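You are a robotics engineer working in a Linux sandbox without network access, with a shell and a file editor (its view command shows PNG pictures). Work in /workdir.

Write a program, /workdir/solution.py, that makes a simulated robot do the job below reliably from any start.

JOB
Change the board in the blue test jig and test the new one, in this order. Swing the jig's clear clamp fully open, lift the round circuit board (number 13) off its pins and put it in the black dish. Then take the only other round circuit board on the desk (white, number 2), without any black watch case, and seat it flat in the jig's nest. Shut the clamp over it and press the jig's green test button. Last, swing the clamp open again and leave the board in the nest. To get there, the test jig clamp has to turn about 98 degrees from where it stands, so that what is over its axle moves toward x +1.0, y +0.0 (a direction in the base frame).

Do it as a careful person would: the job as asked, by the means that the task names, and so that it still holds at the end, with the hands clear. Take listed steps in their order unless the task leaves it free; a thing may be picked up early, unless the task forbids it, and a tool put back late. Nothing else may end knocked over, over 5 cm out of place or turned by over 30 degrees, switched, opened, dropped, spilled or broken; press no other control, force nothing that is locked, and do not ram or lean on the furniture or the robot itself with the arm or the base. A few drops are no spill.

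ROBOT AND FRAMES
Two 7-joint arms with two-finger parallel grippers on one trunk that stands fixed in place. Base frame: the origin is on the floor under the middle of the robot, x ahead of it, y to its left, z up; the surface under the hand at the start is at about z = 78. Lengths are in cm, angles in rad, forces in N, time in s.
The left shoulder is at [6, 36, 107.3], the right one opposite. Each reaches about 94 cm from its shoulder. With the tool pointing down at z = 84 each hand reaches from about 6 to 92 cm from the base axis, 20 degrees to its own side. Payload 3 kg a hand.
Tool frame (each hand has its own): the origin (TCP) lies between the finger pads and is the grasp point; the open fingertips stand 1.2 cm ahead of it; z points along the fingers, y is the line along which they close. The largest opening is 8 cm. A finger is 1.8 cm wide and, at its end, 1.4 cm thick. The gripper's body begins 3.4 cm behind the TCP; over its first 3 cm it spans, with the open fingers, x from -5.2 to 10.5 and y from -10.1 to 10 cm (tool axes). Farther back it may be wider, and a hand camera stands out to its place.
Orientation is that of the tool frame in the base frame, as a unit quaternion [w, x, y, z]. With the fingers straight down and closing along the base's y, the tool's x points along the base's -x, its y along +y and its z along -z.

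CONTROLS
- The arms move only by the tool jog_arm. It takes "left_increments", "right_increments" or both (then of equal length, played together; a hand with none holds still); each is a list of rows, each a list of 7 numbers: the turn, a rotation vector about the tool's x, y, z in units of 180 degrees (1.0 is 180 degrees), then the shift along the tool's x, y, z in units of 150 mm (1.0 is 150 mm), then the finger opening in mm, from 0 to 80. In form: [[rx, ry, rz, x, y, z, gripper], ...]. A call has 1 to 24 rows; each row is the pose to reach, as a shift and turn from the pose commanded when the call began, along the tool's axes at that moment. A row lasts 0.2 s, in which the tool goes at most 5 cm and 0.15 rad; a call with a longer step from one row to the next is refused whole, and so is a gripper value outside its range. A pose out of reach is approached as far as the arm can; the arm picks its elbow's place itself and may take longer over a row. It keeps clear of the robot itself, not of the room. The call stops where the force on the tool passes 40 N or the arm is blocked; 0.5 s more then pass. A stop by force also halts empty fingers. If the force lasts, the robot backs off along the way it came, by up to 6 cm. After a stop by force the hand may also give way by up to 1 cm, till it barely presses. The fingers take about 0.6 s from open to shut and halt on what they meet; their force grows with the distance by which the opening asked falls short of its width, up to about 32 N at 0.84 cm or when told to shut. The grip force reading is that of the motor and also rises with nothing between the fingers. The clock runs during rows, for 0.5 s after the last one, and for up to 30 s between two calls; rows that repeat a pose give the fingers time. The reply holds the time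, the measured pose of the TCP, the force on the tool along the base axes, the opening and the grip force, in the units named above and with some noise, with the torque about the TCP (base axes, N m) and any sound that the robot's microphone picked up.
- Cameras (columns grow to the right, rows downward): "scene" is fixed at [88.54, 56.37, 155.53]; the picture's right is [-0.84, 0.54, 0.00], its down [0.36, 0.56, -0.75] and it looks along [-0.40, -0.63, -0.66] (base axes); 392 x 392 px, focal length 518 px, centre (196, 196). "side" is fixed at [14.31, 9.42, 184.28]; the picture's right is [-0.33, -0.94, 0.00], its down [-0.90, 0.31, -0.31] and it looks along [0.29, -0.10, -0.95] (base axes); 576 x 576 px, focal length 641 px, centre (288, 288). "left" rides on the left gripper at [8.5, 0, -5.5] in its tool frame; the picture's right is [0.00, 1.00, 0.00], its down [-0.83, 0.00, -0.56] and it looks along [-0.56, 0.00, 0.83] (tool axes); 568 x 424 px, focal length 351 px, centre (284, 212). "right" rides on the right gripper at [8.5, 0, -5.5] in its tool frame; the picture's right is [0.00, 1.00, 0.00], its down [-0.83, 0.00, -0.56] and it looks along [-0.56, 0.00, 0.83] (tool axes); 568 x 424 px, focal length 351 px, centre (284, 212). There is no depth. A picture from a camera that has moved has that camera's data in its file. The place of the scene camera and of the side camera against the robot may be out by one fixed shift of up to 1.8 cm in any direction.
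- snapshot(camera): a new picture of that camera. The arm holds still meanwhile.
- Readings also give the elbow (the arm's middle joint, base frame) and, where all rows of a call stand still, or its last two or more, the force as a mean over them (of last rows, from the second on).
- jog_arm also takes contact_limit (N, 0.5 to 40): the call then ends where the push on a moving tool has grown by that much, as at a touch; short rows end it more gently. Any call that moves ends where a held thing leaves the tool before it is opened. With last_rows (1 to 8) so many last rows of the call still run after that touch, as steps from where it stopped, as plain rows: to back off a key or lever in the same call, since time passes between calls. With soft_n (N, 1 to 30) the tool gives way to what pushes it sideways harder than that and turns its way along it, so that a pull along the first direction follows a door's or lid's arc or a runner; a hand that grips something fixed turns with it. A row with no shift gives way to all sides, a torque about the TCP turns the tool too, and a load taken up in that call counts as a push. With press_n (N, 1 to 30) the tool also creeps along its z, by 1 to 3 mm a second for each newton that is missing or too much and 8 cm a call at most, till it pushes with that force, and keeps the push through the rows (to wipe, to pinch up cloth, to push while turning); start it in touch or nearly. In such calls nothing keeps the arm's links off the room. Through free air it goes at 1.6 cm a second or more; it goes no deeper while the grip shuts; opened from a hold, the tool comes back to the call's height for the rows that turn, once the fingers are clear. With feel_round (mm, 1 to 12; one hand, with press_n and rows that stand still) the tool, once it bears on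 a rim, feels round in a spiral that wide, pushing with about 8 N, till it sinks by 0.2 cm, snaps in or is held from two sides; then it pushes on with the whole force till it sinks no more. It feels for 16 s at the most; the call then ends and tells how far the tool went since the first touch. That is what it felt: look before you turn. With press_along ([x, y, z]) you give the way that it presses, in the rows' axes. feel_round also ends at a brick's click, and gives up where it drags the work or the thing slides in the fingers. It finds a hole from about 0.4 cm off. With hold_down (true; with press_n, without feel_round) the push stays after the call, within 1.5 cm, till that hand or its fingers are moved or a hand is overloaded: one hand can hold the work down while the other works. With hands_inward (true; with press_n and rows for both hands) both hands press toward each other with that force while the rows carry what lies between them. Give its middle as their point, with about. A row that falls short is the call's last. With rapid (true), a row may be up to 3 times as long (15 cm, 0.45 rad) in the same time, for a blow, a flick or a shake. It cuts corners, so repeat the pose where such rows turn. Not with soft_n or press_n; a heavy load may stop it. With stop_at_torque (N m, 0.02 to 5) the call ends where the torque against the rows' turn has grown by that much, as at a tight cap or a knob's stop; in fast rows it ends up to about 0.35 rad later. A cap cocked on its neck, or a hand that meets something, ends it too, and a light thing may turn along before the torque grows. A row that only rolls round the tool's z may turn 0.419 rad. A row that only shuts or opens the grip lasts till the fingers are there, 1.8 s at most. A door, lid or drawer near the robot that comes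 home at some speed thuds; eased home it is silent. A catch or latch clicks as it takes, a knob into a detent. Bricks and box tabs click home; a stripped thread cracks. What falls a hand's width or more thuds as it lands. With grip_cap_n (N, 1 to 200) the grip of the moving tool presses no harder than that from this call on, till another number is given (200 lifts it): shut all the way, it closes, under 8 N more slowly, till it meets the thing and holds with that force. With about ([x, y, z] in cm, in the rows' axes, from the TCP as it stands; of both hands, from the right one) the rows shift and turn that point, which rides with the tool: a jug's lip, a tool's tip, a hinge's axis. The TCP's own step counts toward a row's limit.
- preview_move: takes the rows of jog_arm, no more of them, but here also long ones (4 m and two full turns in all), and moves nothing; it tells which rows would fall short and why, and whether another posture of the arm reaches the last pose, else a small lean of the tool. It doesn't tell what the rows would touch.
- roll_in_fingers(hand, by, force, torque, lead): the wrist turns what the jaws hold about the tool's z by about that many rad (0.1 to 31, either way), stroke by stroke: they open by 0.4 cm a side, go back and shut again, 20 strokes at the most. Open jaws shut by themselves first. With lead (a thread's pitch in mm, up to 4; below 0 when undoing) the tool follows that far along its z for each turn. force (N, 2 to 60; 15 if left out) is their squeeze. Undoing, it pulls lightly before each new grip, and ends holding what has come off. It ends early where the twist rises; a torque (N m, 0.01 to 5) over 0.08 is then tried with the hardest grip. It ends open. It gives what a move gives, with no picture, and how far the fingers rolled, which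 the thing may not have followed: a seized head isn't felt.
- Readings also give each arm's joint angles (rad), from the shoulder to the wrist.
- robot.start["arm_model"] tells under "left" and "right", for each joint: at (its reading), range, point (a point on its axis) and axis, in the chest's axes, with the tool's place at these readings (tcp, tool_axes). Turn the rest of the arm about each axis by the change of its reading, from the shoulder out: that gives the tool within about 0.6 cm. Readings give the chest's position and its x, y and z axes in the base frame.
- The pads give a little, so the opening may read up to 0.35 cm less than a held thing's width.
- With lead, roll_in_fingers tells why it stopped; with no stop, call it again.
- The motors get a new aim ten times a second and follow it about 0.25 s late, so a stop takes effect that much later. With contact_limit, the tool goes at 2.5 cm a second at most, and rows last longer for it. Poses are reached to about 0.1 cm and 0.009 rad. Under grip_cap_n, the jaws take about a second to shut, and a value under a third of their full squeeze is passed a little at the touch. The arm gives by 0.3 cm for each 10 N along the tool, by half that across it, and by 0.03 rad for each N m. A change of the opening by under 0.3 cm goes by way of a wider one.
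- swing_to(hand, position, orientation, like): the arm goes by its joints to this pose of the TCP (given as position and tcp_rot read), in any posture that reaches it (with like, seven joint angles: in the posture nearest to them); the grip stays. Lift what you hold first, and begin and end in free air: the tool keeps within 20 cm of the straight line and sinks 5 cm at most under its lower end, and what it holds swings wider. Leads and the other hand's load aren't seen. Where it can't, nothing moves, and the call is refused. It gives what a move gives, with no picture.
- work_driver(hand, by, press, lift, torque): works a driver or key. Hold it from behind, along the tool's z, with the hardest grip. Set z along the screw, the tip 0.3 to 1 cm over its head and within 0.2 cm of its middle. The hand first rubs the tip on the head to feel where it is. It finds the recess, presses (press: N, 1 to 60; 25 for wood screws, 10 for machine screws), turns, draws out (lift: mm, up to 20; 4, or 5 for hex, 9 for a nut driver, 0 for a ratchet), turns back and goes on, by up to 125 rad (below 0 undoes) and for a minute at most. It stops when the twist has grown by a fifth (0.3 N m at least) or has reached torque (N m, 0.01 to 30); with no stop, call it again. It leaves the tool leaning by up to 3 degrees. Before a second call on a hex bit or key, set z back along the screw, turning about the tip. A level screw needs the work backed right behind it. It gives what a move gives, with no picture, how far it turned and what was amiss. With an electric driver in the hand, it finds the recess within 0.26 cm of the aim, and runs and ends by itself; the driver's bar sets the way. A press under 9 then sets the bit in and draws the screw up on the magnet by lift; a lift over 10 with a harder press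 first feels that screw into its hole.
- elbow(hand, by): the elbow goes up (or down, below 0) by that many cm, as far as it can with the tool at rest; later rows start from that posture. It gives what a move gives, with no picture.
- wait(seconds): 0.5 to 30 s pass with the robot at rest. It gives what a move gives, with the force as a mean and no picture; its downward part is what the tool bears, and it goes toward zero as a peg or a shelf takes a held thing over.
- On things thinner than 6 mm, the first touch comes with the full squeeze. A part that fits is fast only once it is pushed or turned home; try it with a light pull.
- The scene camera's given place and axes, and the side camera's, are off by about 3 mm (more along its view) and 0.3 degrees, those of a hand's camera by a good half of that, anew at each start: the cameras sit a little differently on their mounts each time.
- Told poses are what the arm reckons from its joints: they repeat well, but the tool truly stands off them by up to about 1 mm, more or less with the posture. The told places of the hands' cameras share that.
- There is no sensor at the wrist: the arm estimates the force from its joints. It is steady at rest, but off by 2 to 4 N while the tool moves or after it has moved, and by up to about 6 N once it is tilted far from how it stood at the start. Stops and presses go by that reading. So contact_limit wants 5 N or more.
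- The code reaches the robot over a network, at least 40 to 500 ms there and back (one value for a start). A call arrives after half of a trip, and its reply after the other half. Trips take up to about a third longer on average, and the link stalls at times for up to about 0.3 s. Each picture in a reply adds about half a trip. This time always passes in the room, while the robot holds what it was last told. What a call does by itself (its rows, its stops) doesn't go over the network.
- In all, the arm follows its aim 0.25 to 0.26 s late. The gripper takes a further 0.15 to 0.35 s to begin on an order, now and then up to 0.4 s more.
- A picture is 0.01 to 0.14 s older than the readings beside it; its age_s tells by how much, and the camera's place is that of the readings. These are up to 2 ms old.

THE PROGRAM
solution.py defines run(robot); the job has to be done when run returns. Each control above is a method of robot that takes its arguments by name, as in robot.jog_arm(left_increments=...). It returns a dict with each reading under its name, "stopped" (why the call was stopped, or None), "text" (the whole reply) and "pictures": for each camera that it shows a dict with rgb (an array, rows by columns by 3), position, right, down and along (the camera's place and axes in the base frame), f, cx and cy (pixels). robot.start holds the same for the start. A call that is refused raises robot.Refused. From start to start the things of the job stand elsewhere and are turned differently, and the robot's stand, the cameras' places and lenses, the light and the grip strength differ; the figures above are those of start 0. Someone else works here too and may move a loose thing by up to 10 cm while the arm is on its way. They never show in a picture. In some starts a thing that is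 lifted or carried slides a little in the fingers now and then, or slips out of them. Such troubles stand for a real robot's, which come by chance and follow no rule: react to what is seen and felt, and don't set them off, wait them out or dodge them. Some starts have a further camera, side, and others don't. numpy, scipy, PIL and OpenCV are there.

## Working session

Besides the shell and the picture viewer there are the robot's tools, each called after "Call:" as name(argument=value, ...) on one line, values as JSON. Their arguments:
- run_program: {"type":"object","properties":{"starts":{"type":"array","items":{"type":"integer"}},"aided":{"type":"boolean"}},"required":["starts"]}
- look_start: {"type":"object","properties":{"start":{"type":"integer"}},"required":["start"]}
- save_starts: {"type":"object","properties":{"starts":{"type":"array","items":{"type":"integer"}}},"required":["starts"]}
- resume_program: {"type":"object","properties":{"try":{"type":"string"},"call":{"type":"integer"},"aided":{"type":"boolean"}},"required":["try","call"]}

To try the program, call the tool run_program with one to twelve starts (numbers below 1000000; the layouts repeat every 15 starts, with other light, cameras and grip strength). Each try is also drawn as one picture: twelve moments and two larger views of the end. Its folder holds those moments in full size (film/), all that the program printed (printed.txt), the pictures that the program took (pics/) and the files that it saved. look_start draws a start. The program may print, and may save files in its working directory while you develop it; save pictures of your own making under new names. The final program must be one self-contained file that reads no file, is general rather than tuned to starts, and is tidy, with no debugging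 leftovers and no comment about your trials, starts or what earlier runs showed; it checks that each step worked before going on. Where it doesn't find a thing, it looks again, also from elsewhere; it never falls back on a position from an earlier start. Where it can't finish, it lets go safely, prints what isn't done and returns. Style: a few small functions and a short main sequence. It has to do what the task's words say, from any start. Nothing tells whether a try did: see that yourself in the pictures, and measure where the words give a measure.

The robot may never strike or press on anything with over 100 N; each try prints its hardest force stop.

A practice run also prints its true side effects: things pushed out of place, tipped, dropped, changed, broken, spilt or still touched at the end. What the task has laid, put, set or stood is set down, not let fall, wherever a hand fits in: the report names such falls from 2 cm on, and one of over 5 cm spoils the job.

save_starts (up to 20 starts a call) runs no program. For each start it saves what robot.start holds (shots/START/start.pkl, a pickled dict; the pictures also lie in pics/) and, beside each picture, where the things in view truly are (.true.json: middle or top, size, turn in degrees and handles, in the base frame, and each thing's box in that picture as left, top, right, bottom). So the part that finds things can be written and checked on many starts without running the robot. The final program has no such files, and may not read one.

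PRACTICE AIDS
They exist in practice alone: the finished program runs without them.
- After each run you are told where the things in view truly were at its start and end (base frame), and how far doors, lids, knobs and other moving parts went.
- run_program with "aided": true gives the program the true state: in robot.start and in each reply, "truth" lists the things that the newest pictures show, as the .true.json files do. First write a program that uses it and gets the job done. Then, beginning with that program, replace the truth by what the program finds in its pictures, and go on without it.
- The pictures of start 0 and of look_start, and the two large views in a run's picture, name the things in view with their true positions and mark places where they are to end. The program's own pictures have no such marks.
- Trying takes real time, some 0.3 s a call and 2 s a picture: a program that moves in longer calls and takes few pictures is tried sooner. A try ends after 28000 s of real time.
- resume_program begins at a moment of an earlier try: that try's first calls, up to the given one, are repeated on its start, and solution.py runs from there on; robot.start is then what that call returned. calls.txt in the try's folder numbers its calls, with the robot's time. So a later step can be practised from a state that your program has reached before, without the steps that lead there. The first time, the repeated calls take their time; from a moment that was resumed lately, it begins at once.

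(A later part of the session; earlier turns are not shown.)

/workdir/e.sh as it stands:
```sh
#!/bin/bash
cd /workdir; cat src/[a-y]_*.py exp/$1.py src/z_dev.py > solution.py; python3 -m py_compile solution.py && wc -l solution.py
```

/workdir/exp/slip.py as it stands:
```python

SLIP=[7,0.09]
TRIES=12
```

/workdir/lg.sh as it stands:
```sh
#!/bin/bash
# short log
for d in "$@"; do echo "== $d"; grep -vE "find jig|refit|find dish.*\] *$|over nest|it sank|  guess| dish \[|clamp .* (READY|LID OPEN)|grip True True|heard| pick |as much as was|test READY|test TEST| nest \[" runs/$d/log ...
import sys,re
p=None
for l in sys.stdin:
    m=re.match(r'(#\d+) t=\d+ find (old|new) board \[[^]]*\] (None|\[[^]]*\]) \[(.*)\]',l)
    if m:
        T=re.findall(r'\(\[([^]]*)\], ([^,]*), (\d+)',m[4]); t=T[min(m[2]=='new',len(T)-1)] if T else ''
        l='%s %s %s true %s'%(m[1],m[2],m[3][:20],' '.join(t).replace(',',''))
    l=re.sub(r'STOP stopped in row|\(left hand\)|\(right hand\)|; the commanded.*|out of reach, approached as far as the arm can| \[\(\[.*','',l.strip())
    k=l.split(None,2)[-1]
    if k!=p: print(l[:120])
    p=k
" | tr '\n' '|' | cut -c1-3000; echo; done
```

Call:
run_program(starts=[15,16,24,26,28,29], aided=true)

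```text
start 15: the program ran to its end; ended at 332 s after 173 calls; force stops 0; side effects: none; picture: runs/034_start15/film.png
truly, at the start (base frame, cm): test jig clamp middle [66.7, 11.5, 83.7], turned to 0.0 degrees (shut 0.0, open 100.0); circuit board middle [66.7, 11.5, 82.5], turned -90.0 degrees; parts dish middle [30.3, -4.6, 79.2], turned 9.0 degrees; circuit board middle [74.6, -20.7, 79.5], turned -90.0 degrees; test jig nest top [66.7, 11.5, 82.0], turned -90.0 degrees; test jig test button middle [58.4, 8.5, 82.1], slid to -0.0 (shut 0.0, open 0.2); charger middle [56.5, 31.5, 79.7], turned -90.0 degrees; charger power switch middle [53.7, 39.9, 81.7], slid to 0.0 (shut 0.0, open 1.2); wristwatch middle [67.1, -20.2, 80.2], turned -90.0 degrees; test jig flash button middle [58.4, 12.9, 82.1], slid to -0.0 (shut 0.0, open 0.2); first part of the stud strap middle [68.2, -16.7, 79.6], turned to -0.3 degrees (shut -40.0, open 40.0); test jig power switch middle [54.5, 7.9, 82.7], slid to 1.2 (shut 0.0, open 1.2); first part of the holed strap middle [69.4, -22.8, 79.6], turned to 0.3 degrees (shut -40.0, open 40.0); second part of the stud strap middle [70.2, -15.5, 79.1], turned to -0.1 degrees (shut -40.0, open 40.0); second part of the holed strap middle [71.4, -21.8, 79.2], turned to 0.4 degrees (shut -40.0, open 40.0); build list middle [56.0, -30.7, 78.0], its own corners [[51.8, -19.5, 78.0], [48.9, -40.3, 78.0], [60.3, -41.9, 78.0], [63.2, -21.1, 78.0]], 100% lying open
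truly, at the end (base frame, cm): test jig clamp middle [71.0, 11.7, 87.1], turned to 100.0 degrees (shut 0.0, open 100.0); circuit board middle [30.5, -4.5, 78.8], turned -91.0 degrees; parts dish middle [30.3, -4.6, 79.2], turned 9.0 degrees; circuit board middle [66.6, 11.6, 82.5], turned -40.0 degrees; test jig nest top [66.6, 11.6, 82.0], turned -89.0 degrees; test jig test button middle [58.3, 8.6, 82.1], slid to -0.0 (shut 0.0, open 0.2); charger power switch middle [53.7, 39.9, 81.7], slid to 0.0 (shut 0.0, open 1.2); charger middle [56.5, 31.5, 79.7], turned -90.0 degrees; build list middle [56.0, -30.7, 78.0], its own corners [[51.8, -19.5, 78.0], [48.9, -40.3, 78.0], [60.3, -41.9, 78.0], [63.2, -21.1, 78.0]], 100% lying open; top gift box lid middle [73.2, -49.5, 94.5], turned to -0.0 degrees (shut 0.0, open 150.0); top gift box middle [73.4, -49.6, 91.8], turned -96.0 degrees; middle gift box lid middle [73.6, -49.1, 89.0], turned to -0.0 degrees (shut 0.0, open 150.0); twin-tip probe middle [68.0, 34.9, 78.6], turned -90.0 degrees; test jig flash button middle [58.3, 13.0, 82.1], slid to -0.0 (shut 0.0, open 0.2); middle gift box middle [73.8, -49.1, 86.3], turned -94.0 degrees; wristwatch middle [67.1, -20.2, 80.2], turned -90.0 degrees
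truly, parts that move: test jig clamp turns from 0 (shut) to 100 (open) degrees: 0 at the start, 0 to 100 on the way, 100 at the end; test jig test button slides from 0 (shut) to 2 (open) mm: -0 at the start, -0 to 2 on the way, -0 at the end; charger power switch slides from 0 (shut) to 12 (open) mm: 0 at the start, 0 to 0 on the way, 0 at the end; test jig flash button slides from 0 (shut) to 2 (open) mm: -0 at the start, -0 to -0 on the way, -0 at the end; first part of the stud strap turns from -40 (shut) to 40 (open) degrees: -0.3 at the start, -0.5 to -0.3 on the way, -0.5 at the end; test jig power switch slides from 0 (shut) to 12 (open) mm: 12 at the start, 12 to 12 on the way, 12 at the end; first part of the holed strap turns from -40 (shut) to 40 (open) degrees: 0.3 at the start, 0.3 to 1 on the way, 1 at the end; second part of the stud strap turns from -40 (shut) to 40 (open) degrees: -0.1 at the start, -0.1 to -0.1 on the way, -0.1 at the end

start 16: the program ran to its end; ended at 341 s after 180 calls; force stops 0; side effects: none; picture: runs/034_start16/film.png
truly, at the start (base frame, cm): test jig clamp middle [66.7, 21.5, 83.7], turned to 0.0 degrees (shut 0.0, open 100.0); circuit board middle [66.7, 21.5, 82.5], turned -90.0 degrees; parts dish middle [43.0, 21.2, 79.2], turned 41.0 degrees; circuit board middle [74.6, -10.7, 79.5], turned -90.0 degrees; test jig nest top [66.7, 21.5, 82.0], turned -90.0 degrees; test jig test button middle [58.4, 18.5, 82.1], slid to -0.0 (shut 0.0, open 0.2); wristwatch middle [67.1, -10.2, 80.2], turned -90.0 degrees; first part of the stud strap middle [68.2, -6.6, 79.6], turned to -0.3 degrees (shut -40.0, open 40.0); second part of the stud strap middle [70.2, -5.5, 79.1], turned to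 -0.1 degrees (shut -40.0, open 40.0); first part of the holed strap middle [69.4, -12.7, 79.6], turned to 0.3 degrees (shut -40.0, open 40.0); third part of the stud strap middle [72.5, -5.5, 78.9], turned to 0.1 degrees (shut -40.0, open 40.0); last part of the holed strap middle [73.1, -7.0, 79.0], turned to -0.0 degrees (shut -40.0, open 40.0); second part of the holed strap middle [71.4, -11.7, 79.2], turned to 0.4 degrees (shut -40.0, open 40.0); third part of the holed strap middle [72.6, -9.6, 79.0], turned to 0.1 degrees (shut -40.0, open 40.0); last part of the stud strap middle [74.7, -6.1, 78.9], turned to 0.0 degrees (shut -40.0, open 40.0); test jig erase button middle [58.4, 14.1, 82.1], slid to -0.0 (shut 0.0, open 0.2)
truly, at the end (base frame, cm): test jig clamp middle [71.1, 21.6, 87.1], turned to 100.0 degrees (shut 0.0, open 100.0); circuit board middle [43.2, 21.1, 78.8], turned -89.0 degrees; parts dish middle [43.0, 21.2, 79.2], turned 41.0 degrees; circuit board middle [66.7, 21.5, 82.5], turned -38.0 degrees; test jig nest top [66.7, 21.5, 82.0], turned -90.0 degrees; test jig test button middle [58.4, 18.5, 82.1], slid to -0.0 (shut 0.0, open 0.2); top gift box lid middle [73.2, -39.5, 94.5], turned to -0.0 degrees (shut 0.0, open 150.0); charger middle [56.5, 41.5, 79.7], turned -90.0 degrees; charger power switch middle [53.7, 49.9, 81.7], slid to 0.0 (shut 0.0, open 1.2); test jig flash button middle [58.4, 22.9, 82.1], slid to -0.0 (shut 0.0, open 0.2); top gift box middle [73.5, -39.6, 91.8], turned -96.0 degrees; test jig power switch middle [54.5, 17.9, 82.7], slid to 1.2 (shut 0.0, open 1.2); middle gift box lid middle [73.6, -39.1, 89.0], turned to -0.0 degrees (shut 0.0, open 150.0); build list middle [56.0, -20.7, 78.0], its own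 corners [[51.8, -9.5, 78.0], [48.9, -30.3, 78.0], [60.3, -31.9, 78.0], [63.2, -11.1, 78.0]], 100% lying open; middle gift box middle [73.9, -39.1, 86.3], turned -94.0 degrees; antistatic brush middle [56.9, -52.5, 78.6], turned 0.0 degrees
truly, parts that move: test jig clamp turns from 0 (shut) to 100 (open) degrees: 0 at the start, 0 to 100 on the way, 100 at the end; test jig test button slides from 0 (shut) to 2 (open) mm: -0 at the start, -0 to 2 on the way, -0 at the end; first part of the stud strap turns from -40 (shut) to 40 (open) degrees: -0.3 at the start, -0.3 to -0.3 on the way, -0.3 at the end; second part of the stud strap turns from -40 (shut) to 40 (open) degrees: -0.1 at the start, -0.1 to -0.1 on the way, -0.1 at the end; first part of the holed strap turns from -40 (shut) to 40 (open) degrees: 0.3 at the start, 0.3 to 0.3 on the way, 0.3 at the end; third part of the stud strap turns from -40 (shut) to 40 (open) degrees: 0.1 at the start, 0.1 to 0.1 on the way, 0.1 at the end; last part of the holed strap turns from -40 (shut) to 40 (open) degrees: -0 at the start, -0 to -0 on the way, 0 at the end; second part of the holed strap turns from -40 (shut) to 40 (open) degrees: 0.4 at the start, 0.4 to 0.5 on the way, 0.5 at the end

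start 24: the program ran to its end; ended at 332 s after 172 calls; force stops 0; side effects: none; picture: runs/034_start24/film.png
truly, at the start (base frame, cm): test jig clamp middle [71.7, 16.5, 83.7], turned to 0.0 degrees (shut 0.0, open 100.0); circuit board middle [71.7, 16.5, 82.5], turned -90.0 degrees; parts dish middle [34.0, 7.3, 79.2], turned -147.0 degrees; circuit board middle [79.6, -15.7, 79.5], turned -90.0 degrees; test jig nest top [71.7, 16.5, 82.0], turned -90.0 degrees; test jig test button middle [63.4, 13.5, 82.1], slid to -0.0 (shut 0.0, open 0.2); top gift box lid middle [78.2, -44.5, 94.5], turned to -0.0 degrees (shut 0.0, open 150.0); wristwatch middle [72.1, -15.2, 80.2], turned -90.0 degrees; first part of the holed strap middle [74.4, -17.8, 79.6], turned to 0.3 degrees (shut -40.0, open 40.0); build list middle [61.0, -25.7, 78.0], its own corners [[56.8, -14.5, 78.0], [53.9, -35.3, 78.0], [65.3, -36.9, 78.0], [68.2, -16.1, 78.0]], 100% lying open; top gift box middle [78.4, -44.6, 91.8], turned -96.0 degrees; first part of the stud strap middle [73.2, -11.7, 79.6], turned to -0.3 degrees (shut -40.0, open 40.0); second part of the holed strap middle [76.4, -16.8, 79.2], turned to 0.4 degrees (shut -40.0, open 40.0); middle gift box lid middle [78.6, -44.1, 89.0], turned to -0.0 degrees (shut 0.0, open 150.0); charger power switch middle [58.7, 44.9, 81.7], slid to 0.0 (shut 0.0, open 1.2); third part of the holed strap middle [77.6, -14.7, 79.0], turned to 0.1 degrees (shut -40.0, open 40.0)
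truly, at the end (base frame, cm): test jig clamp middle [76.0, 16.7, 87.1], turned to 100.0 degrees (shut 0.0, open 100.0); circuit board middle [34.4, 7.3, 78.8], turned -90.0 degrees; parts dish middle [34.0, 7.3, 79.2], turned -147.0 degrees; circuit board middle [71.6, 16.7, 82.5], turned -41.0 degrees; test jig nest top [71.7, 16.7, 82.0], turned -89.0 degrees; test jig test button middle [63.4, 13.6, 82.1], slid to -0.0 (shut 0.0, open 0.2); charger middle [61.5, 36.5, 79.7], turned -90.0 degrees; build list middle [61.0, -25.7, 78.0], its own corners [[56.8, -14.5, 78.0], [53.9, -35.3, 78.0], [65.3, -36.9, 78.0], [68.2, -16.1, 78.0]], 100% lying open; top gift box lid middle [78.2, -44.5, 94.5], turned to -0.0 degrees (shut 0.0, open 150.0); test jig flash button middle [63.4, 18.0, 82.1], slid to -0.0 (shut 0.0, open 0.2); test jig power switch middle [59.5, 13.0, 82.7], slid to 1.2 (shut 0.0, open 1.2); top gift box middle [78.4, -44.6, 91.8], turned -96.0 degrees; middle gift box lid middle [78.6, -44.1, 89.0], turned to -0.0 degrees (shut 0.0, open 150.0); twin-tip probe middle [73.0, 39.9, 78.6], turned -90.0 degrees; antistatic brush middle [61.9, -57.5, 78.6], turned 0.0 degrees; middle gift box middle [78.8, -44.1, 86.3], turned -94.0 degrees
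truly, parts that move: test jig clamp turns from 0 (shut) to 100 (open) degrees: 0 at the start, 0 to 100 on the way, 100 at the end; test jig test button slides from 0 (shut) to 2 (open) mm: -0 at the start, -0 to 2 on the way, -0 at the end; top gift box lid turns from 0 (shut) to 150 (open) degrees: -0 at the start, -0 to -0 on the way, -0 at the end; first part of the holed strap turns from -40 (shut) to 40 (open) degrees: 0.3 at the start, 0.3 to 0.3 on the way, 0.3 at the end; first part of the stud strap turns from -40 (shut) to 40 (open) degrees: -0.3 at the start, -0.3 to -0.3 on the way, -0.3 at the end; second part of the holed strap turns from -40 (shut) to 40 (open) degrees: 0.4 at the start, 0.4 to 0.4 on the way, 0.4 at the end; middle gift box lid turns from 0 (shut) to 150 (open) degrees: -0 at the start, -0 to -0 on the way, -0 at the end; charger power switch slides from 0 (shut) to 12 (open) mm: 0 at the start, 0 to 0 on the way, 0 at the end

start 26: the program ran to its end; ended at 299 s after 152 calls; force stops 0; side effects: none; picture: runs/034_start26/film.png
truly, at the start (base frame, cm): test jig clamp middle [66.7, 16.5, 83.7], turned to 0.0 degrees (shut 0.0, open 100.0); circuit board middle [66.7, 16.5, 82.5], turned -90.0 degrees; parts dish middle [36.8, -5.6, 79.2], turned -107.0 degrees; circuit board middle [74.6, -15.7, 79.5], turned -90.0 degrees; test jig nest top [66.7, 16.5, 82.0], turned -90.0 degrees; test jig test button middle [58.4, 13.5, 82.1], slid to -0.0 (shut 0.0, open 0.2); wristwatch middle [67.1, -15.2, 80.2], turned -90.0 degrees; first part of the stud strap middle [68.2, -11.6, 79.6], turned to -0.3 degrees (shut -40.0, open 40.0); first part of the holed strap middle [69.4, -17.7, 79.6], turned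 to 0.3 degrees (shut -40.0, open 40.0); second part of the stud strap middle [70.2, -10.5, 79.1], turned to -0.1 degrees (shut -40.0, open 40.0); second part of the holed strap middle [71.4, -16.7, 79.2], turned to 0.4 degrees (shut -40.0, open 40.0); third part of the stud strap middle [72.5, -10.5, 78.9], turned to 0.1 degrees (shut -40.0, open 40.0); third part of the holed strap middle [72.6, -14.6, 79.0], turned to 0.1 degrees (shut -40.0, open 40.0); last part of the holed strap middle [73.1, -12.0, 79.0], turned to -0.0 degrees (shut -40.0, open 40.0); last part of the stud strap middle [74.7, -11.1, 78.9], turned to 0.0 degrees (shut -40.0, open 40.0); watch case middle [75.2, -15.8, 78.6], turned 6.0 degrees
truly, at the end (base frame, cm): test jig clamp middle [71.0, 16.3, 87.1], turned to 100.0 degrees (shut 0.0, open 100.0); circuit board middle [36.9, -5.5, 78.8], turned -90.0 degrees; parts dish middle [36.8, -5.6, 79.2], turned -107.0 degrees; circuit board middle [66.6, 16.3, 82.5], turned -39.0 degrees; test jig nest top [66.7, 16.3, 82.0], turned -90.0 degrees; test jig test button middle [58.3, 13.4, 82.1], slid to -0.0 (shut 0.0, open 0.2); charger power switch middle [53.7, 44.9, 81.7], slid to 0.0 (shut 0.0, open 1.2); charger middle [56.5, 36.5, 79.7], turned -90.0 degrees; top gift box lid middle [73.2, -44.5, 94.5], turned to -0.0 degrees (shut 0.0, open 150.0); top gift box middle [73.5, -44.6, 91.8], turned -96.0 degrees; build list middle [56.0, -25.7, 78.0], its own corners [[51.8, -14.5, 78.0], [48.9, -35.3, 78.0], [60.3, -36.9, 78.0], [63.2, -16.1, 78.0]], 100% lying open; test jig flash button middle [58.4, 17.8, 82.1], slid to -0.0 (shut 0.0, open 0.2); test jig power switch middle [54.4, 12.8, 82.7], slid to 1.2 (shut 0.0, open 1.2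); middle gift box middle [73.9, -44.1, 86.3], turned -94.0 degrees; twin-tip probe middle [68.0, 39.9, 78.6], turned -90.0 degrees; bottom gift box lid middle [73.1, -43.9, 83.4], turned to -0.0 degrees (shut 0.0, open 150.0)
truly, parts that move: test jig clamp turns from 0 (shut) to 100 (open) degrees: 0 at the start, 0 to 100 on the way, 100 at the end; test jig test button slides from 0 (shut) to 2 (open) mm: -0 at the start, -0 to 2 on the way, -0 at the end; first part of the stud strap turns from -40 (shut) to 40 (open) degrees: -0.3 at the start, -0.3 to -0.3 on the way, -0.3 at the end; first part of the holed strap turns from -40 (shut) to 40 (open) degrees: 0.3 at the start, 0.3 to 0.3 on the way, 0.3 at the end; second part of the stud strap turns from -40 (shut) to 40 (open) degrees: -0.1 at the start, -0.1 to -0.1 on the way, -0.1 at the end; second part of the holed strap turns from -40 (shut) to 40 (open) degrees: 0.4 at the start, 0.4 to 0.4 on the way, 0.4 at the end; third part of the stud strap turns from -40 (shut) to 40 (open) degrees: 0.1 at the start, 0.1 to 0.1 on the way, 0.1 at the end; third part of the holed strap turns from -40 (shut) to 40 (open) degrees: 0.1 at the start, 0.1 to 0.1 on the way, 0.1 at the end

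start 28: the program ran to its end; ended at 354 s after 174 calls; force stops 0; side effects: none; picture: runs/034_start28/film.png
truly, at the start (base frame, cm): test jig clamp middle [66.7, 11.5, 83.7], turned to 0.0 degrees (shut 0.0, open 100.0); circuit board middle [66.7, 11.5, 82.5], turned -90.0 degrees; parts dish middle [36.5, -1.1, 79.2], turned -23.0 degrees; circuit board middle [74.6, -20.7, 79.5], turned -90.0 degrees; test jig nest top [66.7, 11.5, 82.0], turned -90.0 degrees; test jig test button middle [58.4, 8.5, 82.1], slid to -0.0 (shut 0.0, open 0.2); wristwatch middle [67.1, -20.2, 80.2], turned -90.0 degrees; first part of the stud strap middle [68.2, -16.7, 79.6], turned to -0.3 degrees (shut -40.0, open 40.0); build list middle [56.0, -30.7, 78.0], its own corners [[51.8, -19.5, 78.0], [48.9, -40.3, 78.0], [60.3, -41.9, 78.0], [63.2, -21.1, 78.0]], 100% lying open; test jig erase button middle [58.4, 4.1, 82.1], slid to -0.0 (shut 0.0, open 0.2); first part of the holed strap middle [69.4, -22.8, 79.6], turned to 0.3 degrees (shut -40.0, open 40.0); second part of the stud strap middle [70.2, -15.5, 79.1], turned to -0.1 degrees (shut -40.0, open 40.0); charger middle [56.5, 31.5, 79.7], turned -90.0 degrees; charger power switch middle [53.7, 39.9, 81.7], slid to 0.0 (shut 0.0, open 1.2); test jig flash button middle [58.4, 12.9, 82.1], slid to -0.0 (shut 0.0, open 0.2); second part of the holed strap middle [71.4, -21.8, 79.2], turned to 0.4 degrees (shut -40.0, open 40.0)
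truly, at the end (base frame, cm): test jig clamp middle [71.3, 11.3, 87.1], turned to 99.9 degrees (shut 0.0, open 100.0); circuit board middle [36.7, -1.2, 78.8], turned -90.0 degrees; parts dish middle [36.5, -1.1, 79.2], turned -23.0 degrees; circuit board middle [66.9, 11.4, 82.5], turned -41.0 degrees; test jig nest top [66.9, 11.4, 82.0], turned -91.0 degrees; test jig test button middle [58.6, 8.6, 82.1], slid to -0.0 (shut 0.0, open 0.2); charger middle [56.5, 31.5, 79.7], turned -90.0 degrees; build list middle [56.0, -30.7, 78.0], its own corners [[51.8, -19.5, 78.0], [48.9, -40.3, 78.0], [60.3, -41.9, 78.0], [63.2, -21.1, 78.0]], 100% lying open; top gift box lid middle [73.2, -49.5, 94.5], turned to -0.0 degrees (shut 0.0, open 150.0); top gift box middle [73.4, -49.6, 91.8], turned -96.0 degrees; middle gift box lid middle [73.6, -49.1, 89.0], turned to -0.0 degrees (shut 0.0, open 150.0); twin-tip probe middle [68.0, 34.9, 78.6], turned -90.0 degrees; test jig flash button middle [58.7, 13.0, 82.1], slid to -0.0 (shut 0.0, open 0.2); middle gift box middle [73.8, -49.1, 86.3], turned -94.0 degrees; wristwatch middle [67.1, -20.2, 80.2], turned -90.0 degrees; bottom gift box lid middle [73.1, -48.9, 83.4], turned to -0.0 degrees (shut 0.0, open 150.0)
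truly, parts that move: test jig clamp turns from 0 (shut) to 100 (open) degrees: 0 at the start, 0 to 100 on the way, 99.9 at the end; test jig test button slides from 0 (shut) to 2 (open) mm: -0 at the start, -0 to 2 on the way, -0 at the end; first part of the stud strap turns from -40 (shut) to 40 (open) degrees: -0.3 at the start, -0.4 to -0.3 on the way, -0.4 at the end; test jig erase button slides from 0 (shut) to 2 (open) mm: -0 at the start, -0 to -0 on the way, -0 at the end; first part of the holed strap turns from -40 (shut) to 40 (open) degrees: 0.3 at the start, 0.3 to 1.2 on the way, 1.2 at the end; second part of the stud strap turns from -40 (shut) to 40 (open) degrees: -0.1 at the start, -0.1 to -0.1 on the way, -0.1 at the end; charger power switch slides from 0 (shut) to 12 (open) mm: 0 at the start, 0 to 0 on the way, 0 at the end; test jig flash button slides from 0 (shut) to 2 (open) mm: -0 at the start, -0 to -0 on the way, -0 at the end

start 29: the program ran to its end; ended at 343 s after 170 calls; force stops 0; side effects: none; picture: runs/034_start29/film.png
truly, at the start (base frame, cm): test jig clamp middle [66.7, 16.5, 83.7], turned to 0.0 degrees (shut 0.0, open 100.0); circuit board middle [66.7, 16.5, 82.5], turned -90.0 degrees; parts dish middle [41.4, 20.1, 79.2], turned 67.0 degrees; circuit board middle [74.6, -15.7, 79.5], turned -90.0 degrees; test jig nest top [66.7, 16.5, 82.0], turned -90.0 degrees; test jig test button middle [58.4, 13.5, 82.1], slid to -0.0 (shut 0.0, open 0.2); charger power switch middle [53.7, 44.9, 81.7], slid to 0.0 (shut 0.0, open 1.2); charger middle [56.5, 36.5, 79.7], turned -90.0 degrees; test jig flash button middle [58.4, 17.9, 82.1], slid to -0.0 (shut 0.0, open 0.2); test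 jig power switch middle [54.5, 12.9, 82.7], slid to 1.2 (shut 0.0, open 1.2); wristwatch middle [67.1, -15.2, 80.2], turned -90.0 degrees; test jig middle [61.5, 13.5, 80.9], turned -90.0 degrees; twin-tip probe middle [68.0, 39.9, 78.6], turned -90.0 degrees; test jig erase button middle [58.4, 9.1, 82.1], slid to -0.0 (shut 0.0, open 0.2); build list middle [56.0, -25.7, 78.0], its own corners [[51.8, -14.5, 78.0], [48.9, -35.3, 78.0], [60.3, -36.9, 78.0], [63.2, -16.1, 78.0]], 100% lying open; first part of the stud strap middle [68.2, -11.6, 79.6], turned to -0.3 degrees (shut -40.0, open 40.0)
truly, at the end (base frame, cm): test jig clamp middle [71.0, 16.4, 87.1], turned to 100.0 degrees (shut 0.0, open 100.0); circuit board middle [41.7, 20.1, 78.8], turned -88.0 degrees; parts dish middle [41.4, 20.1, 79.2], turned 67.0 degrees; circuit board middle [66.6, 16.4, 82.5], turned -42.0 degrees; test jig nest top [66.6, 16.4, 82.0], turned -90.0 degrees; test jig test button middle [58.3, 13.4, 82.1], slid to -0.0 (shut 0.0, open 0.2); charger power switch middle [53.7, 44.9, 81.7], slid to 0.0 (shut 0.0, open 1.2); charger middle [56.5, 36.5, 79.7], turned -90.0 degrees; top gift box lid middle [73.2, -44.5, 94.5], turned to -0.0 degrees (shut 0.0, open 150.0); top gift box middle [73.5, -44.6, 91.8], turned -96.0 degrees; build list middle [56.0, -25.7, 78.0], its own corners [[51.8, -14.5, 78.0], [48.9, -35.3, 78.0], [60.3, -36.9, 78.0], [63.2, -16.1, 78.0]], 100% lying open; test jig flash button middle [58.4, 17.8, 82.1], slid to -0.0 (shut 0.0, open 0.2); middle gift box lid middle [73.6, -44.1, 89.0], turned to -0.0 degrees (shut 0.0, open 150.0); test jig power switch middle [54.4, 12.9, 82.7], slid to 1.2 (shut 0.0, open 1.2); middle gift box middle [73.9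, -44.1, 86.3], turned -94.0 degrees; twin-tip probe middle [68.0, 39.9, 78.6], turned -90.0 degrees
truly, parts that move: test jig clamp turns from 0 (shut) to 100 (open) degrees: 0 at the start, 0 to 100 on the way, 100 at the end; test jig test button slides from 0 (shut) to 2 (open) mm: -0 at the start, -0 to 2 on the way, -0 at the end; charger power switch slides from 0 (shut) to 12 (open) mm: 0 at the start, 0 to 0 on the way, 0 at the end; test jig flash button slides from 0 (shut) to 2 (open) mm: -0 at the start, -0 to -0 on the way, -0 at the end; test jig power switch slides from 0 (shut) to 12 (open) mm: 12 at the start, 12 to 12 on the way, 12 at the end; test jig erase button slides from 0 (shut) to 2 (open) mm: -0 at the start, -0 to -0 on the way, -0 at the end; first part of the stud strap turns from -40 (shut) to 40 (open) degrees: -0.3 at the start, -0.3 to -0.3 on the way, -0.3 at the end; first part of the holed strap turns from -40 (shut) to 40 (open) degrees: 0.3 at the start, 0.3 to 0.3 on the way, 0.3 at the end
```

```bash
cd /workdir; ./lg.sh $(ls runs | grep ^034)
```

```text
== 034_start15
#9 old [66.58 11.51 82.7 90 true 66.7 11.5 82.5 -90.0 0|#11 t=83 dish 0 [ 30.48  -4.63  80.  -180. ]|#14 old [30.43 -4.53 78.68 8 true 30.5 -4.5 78.8 -91.0 0|#18 new [ 74.57 -20.68 79.39 true 74.6 -20.7 79.5 -90.0 0|#22 t=203 check NO BOARD|#24 new [ 66.73  11.52  82.4 true 66.7 11.5 82.5 -40.0 0|#28 t=252 check LID OPEN|#33 t=302 clamp -1.00 FAIL|

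== 034_start16
#9 old [66.41 21.5 82.86 91 true 66.7 21.5 82.5 -90.0 0|#11 t=77 dish 0 [ 43.13  21.13  80.  -180. ]|#14 old [43.16 21.08 78.8 91 true 43.2 21.1 78.8 -89.0 0|#18 new None true 74.6 -10.7 79.5 -90.0 0|#22 new [ 74.65 -10.69 79.58 true 74.6 -10.7 79.5 -90.0 0|#26 t=210 check NO BOARD|#28 new [ 66.73  21.43  82.3 true 66.7 21.4 82.5 -39.0 0|#32 t=258 check LID OPEN|#37 t=309 clamp -1.00 FAIL|

== 034_start24
#9 old [71.57 16.41 82.66 8 true 71.7 16.5 82.5 -90.0 0|#11 t=82 dish 0 [ 34.22  7.28  80.  -180. ]|#14 old [34.31 7.32 78.87 89 true 34.4 7.3 78.8 -90.0 0|#18 new [ 79.75 -15.59 79.56 true 79.6 -15.7 79.5 -90.0 0|#22 t=195 check NO BOARD|#24 new [ 71.6  16.36 82.5 1 true 71.6 16.5 82.6 -41.0 1|#28 t=245 check LID OPEN|#33 t=298 clamp -1.00 FAIL|

== 034_start26
#9 old [66.55 16.47 82.72 9 true 66.7 16.5 82.5 -90.0 0|#11 t=86 dish 0 [ 36.91  -5.6  80.  -180. ]|#14 old [36.95 -5.41 78.89 9 true 36.9 -5.5 78.8 -90.0 0|#18 new None true 74.6 -15.7 79.5 -90.0 0|#20 new [ 74.68 -15.61 79.63 true 74.6 -15.7 79.5 -90.0 0|#24 t=215 check LID OPEN|#29 t=267 clamp -1.00 FAIL|

== 034_start28
#9 old [66.86 11.42 82.42 8 true 66.8 11.5 82.5 -91.0 0|#11 t=88 dish 0 [ 36.75  -1.19  80.  -180. ]|#14 old [36.7 -1.21 78.92 90 true 36.7 -1.2 78.8 -90.0 0|#18 new [ 74.67 -20.76 79.48 true 74.6 -20.7 79.5 -90.0 0|#22 t=214 check NO BOARD|#24 new [ 66.72 11.38 82.58  true 66.8 11.5 82.5 -41.0 0|#28 t=266 check LID OPEN|#33 t=321 clamp -1.50 FAIL|

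== 034_start29
#9 old [66.77 16.43 82.38 8 true 66.7 16.5 82.5 -90.0 0|#11 t=82 dish 0 [ 41.52  20.06  80.  -180. ]|#14 old [41.61 20.06 78.8 91 true 41.7 20.1 78.8 -88.0 0|#18 new [ 74.61 -15.6  79.48 true 74.6 -15.7 79.5 -90.0 0|#22 t=199 check NO BOARD|#24 new [ 66.63 16.35 82.67  true 66.8 16.4 82.5 -40.0 2|#28 t=253 check LID OPEN|#33 t=308 clamp -1.50 FAIL|
```

```bash
cd /workdir && for d in runs/034_* runs/033_*; do echo $d; grep -E "refit|over nest| nest \[|sank|check| pick " $d/log.txt | tail -n +2 | sed -E 's/^#[0-9]+ t=[0-9]+ //; s/\[\(\[.*\)\]//' | cut -c1-130 | tr '\n' '|' | sed 's/  */ /g' | cut -c1-900; echo; done
```

```text
runs/034_start15
pick 180 [ 74.6 -20.72 79.31 130.71] [0.48 0.54] [0.5 0.58 0.65 0.62]|refit [0. 0.05 0.03] -0.34 [0.41 0.36 0.47 0.19]|over nest right [66.72 11.5 82.25 -0.23] [ -0.09 0.01 0.46 180.05]| STOP stopped in row 3 (right hand): it sank and bears again, or is held from two sides; the com|nest [ 0. 0.01 0.08 -179.39]|check NO BOARD [ -0.01 0.04 0.1 -178.95]|pick 180 [ 66.67 11.52 82.51 -178.67] [-0.25 -0.81] [0.49 0.86 0.8 0.59]|refit [-0. 0.02 0.03] -0.06 [0.5 0.35 0.62 0.23]|over nest left [66.81 11.49 82.32 -0.22] [ -0.06 -0.05 0.47 180.09]| STOP stopped in row 3 (left hand): it sank and bears again, or is held from two sides; the comm|nest [ -0.1 -0.03 0.1 -179.46]|check LID OPEN [ 0.02 -0. 0.1 -179.45]|

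runs/034_start16
pick 180 [ 74.71 -10.77 79.43 131.33] [1.19 0.59] [0.45 0.54 0.62 0.64]|refit [-0. -0.04 -0.18] -2.18 [0.37 0.48 0.04 0.16]|over nest right [66.84 21.47 82.36 0.44] [ -0.09 0.07 0.43 -179.81]| STOP stopped in row 3 (right hand): it sank and bears again, or is held from two sides; the com|nest [ -0.06 -0.12 0.01 -178.85]|check NO BOARD [ -0.06 0. 0.1 -177.54]|pick 180 [ 66.63 21.41 82.51 -177.38] [-0.48 -0.58] [0.42 0.68 0.56 0.5 ]|refit [ 0. 0.03 -0.02] -2.47 [0.39 0.32 0.36 0.23]|over nest left [66.77 21.42 82.32 0.28] [ -0.13 -0.04 0.44 -179.61]| STOP stopped in row 3 (left hand): it sank and bears again, or is held from two sides; the comm|nest [ -0.08 -0.03 0.04 -179.47]|check LID OPEN [ 0.01 -0.02 0.1 -176.7 ]|

runs/034_start24
pick 180 [ 79.76 -15.65 79.43 131.63] [0.75 0.19] [0.47 0.45 0.6 0.63]|refit [ 0. -0.01 0.02] 0.84 [0.35 0.27 0.5 0.17]|over nest right [71.86 16.61 82.37 -0.26] [ -0.07 0.01 0.46 180.18]| STOP stopped in row 3 (right hand): it sank and bears again, or is held from two sides; the com|nest [ -0.12 -0.08 0.12 -179.08]|check NO BOARD [ -0.08 -0.03 0.1 -180.4 ]|pick 180 [ 71.52 16.35 82.61 180.5 ] [-1.7 -0.29] [0.46 0.68 0.63 0.46]|refit [-0. 0. 0.02] 2.19 [0.44 0.23 0.48 0.18]|over nest left [71.72 16.37 82.4 -0.26] [ -0.07 0.02 0.5 180. ]| STOP stopped in row 3 (left hand): it sank and bears again, or is held from two sides; the comm|nest [ -0.12 -0.01 0.05 -179.57]|check LID OPEN [ 0.01 0.04 0.1 -180.28]|

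runs/034_start26
pick 180 [ 74.74 -15.69 79.47 130.66] [0.44 0.42] [0.43 0.63 0.72 0.68]|refit [-0. 0.01 -0.03] -1.70 [0.39 0.28 0.55 0.21]|over nest right [66.9 16.53 82.37 -0.13] [ -0.07 -0.01 0.4 179.68]| STOP stopped in row 3 (right hand): it sank and bears again, or is held from two sides; the com|nest [ -0.1 -0.17 0.04 -179.56]|check LID OPEN [ -0. 0.03 0.1 -178.39]|

runs/034_start28
pick 180 [ 74.67 -20.75 79.48 130.3 ] [ 1.74 -0.02] [0.46 0.45 0.55 0.59]|refit [0. 0.05 0.02] -0.98 [0.31 0.28 0.37 0.2 ]|over nest right [66.9 11.45 82.4 -0.58] [ 0.01 0.1 0.46 179.7 ]| STOP stopped in row 3 (right hand): it sank and bears again, or is held from two sides; the com|nest [ -0.04 -0.02 0.05 -179.29]|check NO BOARD [ -0.05 0.01 0.1 -178.76]|pick 180 [ 66.79 11.42 82.46 179.77] [0.72 2.05] [0.49 0.64 0.74 0.49]|refit [0. 0.02 0.05] -1.33 [0.47 0.32 0.65 0.33]|over nest left [66.9 11.43 82.32 -0.73] [ -0.06 -0.05 0.44 179.98]| STOP stopped in row 3 (left hand): it sank and bears again, or is held from two sides; the comm|nest [ -0.02 0.03 0.05 180.18]|check LID OPEN [ -0.01 0.01 0.1 181.44]|

runs/034_start29
pick 180 [ 74.59 -15.6 79.5 131.44] [-0.52 0.49] [0.49 0.66 0.72 0.66]|refit [ 0. 0.04 -0.04] -1.18 [0.42 0.3 0.55 0.21]|over nest right [66.84 16.52 82.3 -0.07] [ -0.06 -0.01 0.41 179.96]| STOP stopped in row 3 (right hand): it sank and bears again, or is held from two sides; the com|nest [ -0.12 -0.13 0.16 180.06]|check NO BOARD [ 0.09 0.04 0.1 -178.54]|pick 180 [ 66.78 16.37 82.5 180.77] [ 5.12 -3.29] [0.49 0.79 0.8 0.71]|refit [ 0. 0.02 -0.01] 1.05 [0.31 0.35 0.55 0.34]|over nest left [66.73 16.33 82.27 -0.32] [ -0. 0.01 0.48 179.98]| STOP stopped in row 3 (left hand): it sank and bears again, or is held from two sides; the comm|nest [ -0.04 0.02 0.07 180.18]|check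 LID OPEN [ -0.02 -0.01 0.1 179.67]|

runs/033_start10
pick rim [ 74.59 -15.69 79.52 130.19] [0.78 1.17] [0.47 0.37 0.59 0.64]|pick rim [64.77 9.48 82.49 0.07] [ -6.07 179.91] [0.8 0.92]|pick -90 [ 64.88 9.56 82.31 133.07] [-0.5 -1.96] [0.37 0.2 0.42 0.59]|refit [0.05 0. 0.07] 1.64 [0.32 0.1 0.27 0.33]|over nest left [66.72 16.47 82.39 0.21] [-0.03 -0.01 0.47 90.19]| STOP stopped in row 3 (left hand): it sank and bears again, or is held from two sides; the comm|nest [-0.03 0.01 -0.09 90.37]|check LID OPEN [-0.05 0.01 0.1 88. ]|

runs/033_start6
pick rim [ 74.68 -20.71 79.34 130.67] [0.56 0.47] [0.45 0.55 0.7 0.63]|pick rim [64.57 4.46 82.56 6.54] [ -4.89 179.4 ] [0.86 0.95]|pick -90 [ 64.54 4.6 82.45 131.44] [-0.6 -2. ] [0.48 0.15 0.45 0.69]|refit [ 0.08 -0. -0.01] 6.21 [0.37 0.09 0.26 0.38]|over nest left [66.69 11.5 82.35 -0.01] [-0.04 -0.03 0.35 89.87]| STOP stopped in row 3 (left hand): it sank and bears again, or is held from two sides; the comm|nest [-0.08 -0.04 -0.03 90.43]|check LID OPEN [-0.02 0.04 0.1 89.88]|
```

```bash
cd /workdir && python3 - <<'E'
import re,glob
for f in sorted(glob.glob('runs/0[23]*/log.txt')):
    if f[5:8]<'023': continue
    out=[];cur=None
    for l in open(f):
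        m=re.search(r'over nest (\w+) \[([^]]*)\] \[([^]]*)\]',l)
        if m: cur=[m[1][0],m[2].split()[2],m[3].split()[3][:4]]
        m=re.search(r'\d nest \[([^]]*)\]',l)
        if m and cur: cur.append(' '.join(m[1].split()[:3]))
        m=re.search(r'check (NO|LID)',l)
        if m and cur: out.append(' '.join(cur)+' '+m[1]); cur=None
    if out: print(f[5:-8],' | '.join(out))
E
diff <(sed -n '/^def lay_in_nest/,/^def /p' runs/025_start8/solution.py) <(sed -n '/^def lay_in_nest/,/^def /p' solution.py); diff <(sed -n '/def settle/,/def travel/p' runs/025_start8/solution.py) <(sed -n '/def settle/,/def travel/p' solution.py); cat exp/seat.py | head -40
```

```text
025_start8 r 82.44 -179 -0.12 -0.11 0.08 LID
025_start9 r 82.34 -179 -0.09 0.11 0.08 LID
027_start12 r 82.4 -179 -0.13 -0.06 0.08 NO | l 82.34 -179 -0.1 -0. 0.03 LID
029_start3 r 82.33 90.0 -0.06 -0.11 -0.05 NO | l 82.38 90.3 -0.07 0. -0.03 LID
031_start3 l 82.32 90.0 -0.03 -0.04 -0.01 LID
033_start10 l 82.39 90.1 -0.03 0.01 -0.09 LID
033_start6 l 82.35 89.8 -0.08 -0.04 -0.03 LID
034_start15 r 82.25 180. 0. 0.01 0.08 NO | l 82.32 180. -0.1 -0.03 0.1 LID
034_start16 r 82.36 -179 -0.06 -0.12 0.01 NO | l 82.32 -179 -0.08 -0.03 0.04 LID
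034_start24 r 82.37 180. -0.12 -0.08 0.12 NO | l 82.4 180. -0.12 -0.01 0.05 LID
034_start26 r 82.37 179. -0.1 -0.17 0.04 LID
034_start28 r 82.4 179. -0.04 -0.02 0.05 NO | l 82.32 179. -0.02 0.03 0.05 LID
034_start29 r 82.3 179. -0.12 -0.13 0.16 NO | l 82.27 179. -0.04 0.02 0.07 LID
3,12c3,12
<     load, jig, views = hand.load, bench.seen['jig'], []
<     for distance in (STEEP, LOW):
<         if not load.carry(*above(*load.level_at(jig[:3], jig[3]), distance)):
<             return
<         views.append(hand.view())
<         jig = fit_jig(views, jig, buttons=())
<         if jig is None:
<             bench.jig()
<             return
<     load.refit(views[-1])
---
>     load, jig = hand.load, bench.seen['jig']
>     if not load.carry(*above(*load.level_at(jig[:3], jig[3]), LOW), jig):
>         return
>     low = hand.view()
>     jig = fit_jig([low, bench.nest_view], jig, buttons=())
>     if jig is None:
>         bench.jig()
>         bench.view_nest(hand)
>         return
>     load.refit(NEW, low)
21c21
< def transfer(bench, board, found, lay):
---
> def put_down(bench, board):
5c5
<     def travel(self, position, axes, height=TRAVEL_Z):
---
>     def travel(self, position, axes):

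MODE=[None]
def lay_in_nest(bench, hand):
    load, jig, views = hand.load, bench.seen['jig'], []
    for distance in (STEEP, LOW):
        if not load.carry(*above(*load.level_at(jig[:3], jig[3]), distance)):
            return
        views.append(hand.view())
        jig = fit_jig(views, jig, buttons=())
        if jig is None:
            bench.jig()
            return
    load.refit(views[-1])
    radius, press, err = MODE[0]
    hand.descend(*load.level_at(place(jig, SEAT) + np.array([*err, 0.4]), jig[3]))
    before = load.pose() - jig
    r = bench.robot.jog_arm(**{hand.name + '_increments': [[0, 0, 0, 0, 0, 0, 0]] * 3}, press_n=press, feel_round=radius, press_along=(-UP @ hand.axes).tolist())
    hand.read(r)
    LOG('nest', hand.name, before[:3], (load.pose() - jig)[:3], np.array(r[hand.name+'_contact_force']), r["text"].split("first touch:")[-1][:22].strip(), T('circuit board')[-1:])
    hand.let_go()


def run(robot):
    bench = Bench(robot)
    open_clamp(bench)
    move_old_board(bench)
    for m in [(1, 5, (0, 0)), (2, 5, (0, 0)), (1, 5, (0.06, 0)), (2, 5, (0, 0.06)), (1, 5, (0, -0.06)), (2, 5, (-0.06, 0)), (1, 5, (0.05, 0.05)), (2, 5, (0.08, -0.05)), (1, 5, (-0.06, 0)), (2, 5, (0, -0.06))]:
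        MODE[0] = m
        transfer(bench, NEW, bench.board(NEW), lay_in_nest)
        jig, _, view = bench.jig()
        LOG('RESULT', m, read_display(view, jig), T('circuit board')[-1:], (NEW.fit([view], np.append(jig[:3] + 0.1 * UP, bench.seen[NEW.name][3:]), [0.3, 0.3, 0, 5]) - jig)[:2])
```

```bash
cd /workdir && printf '\nSLIP=[5,0.08]\n' > exp/slip.py && ./e.sh slip
```

```text
1061 solution.py
```

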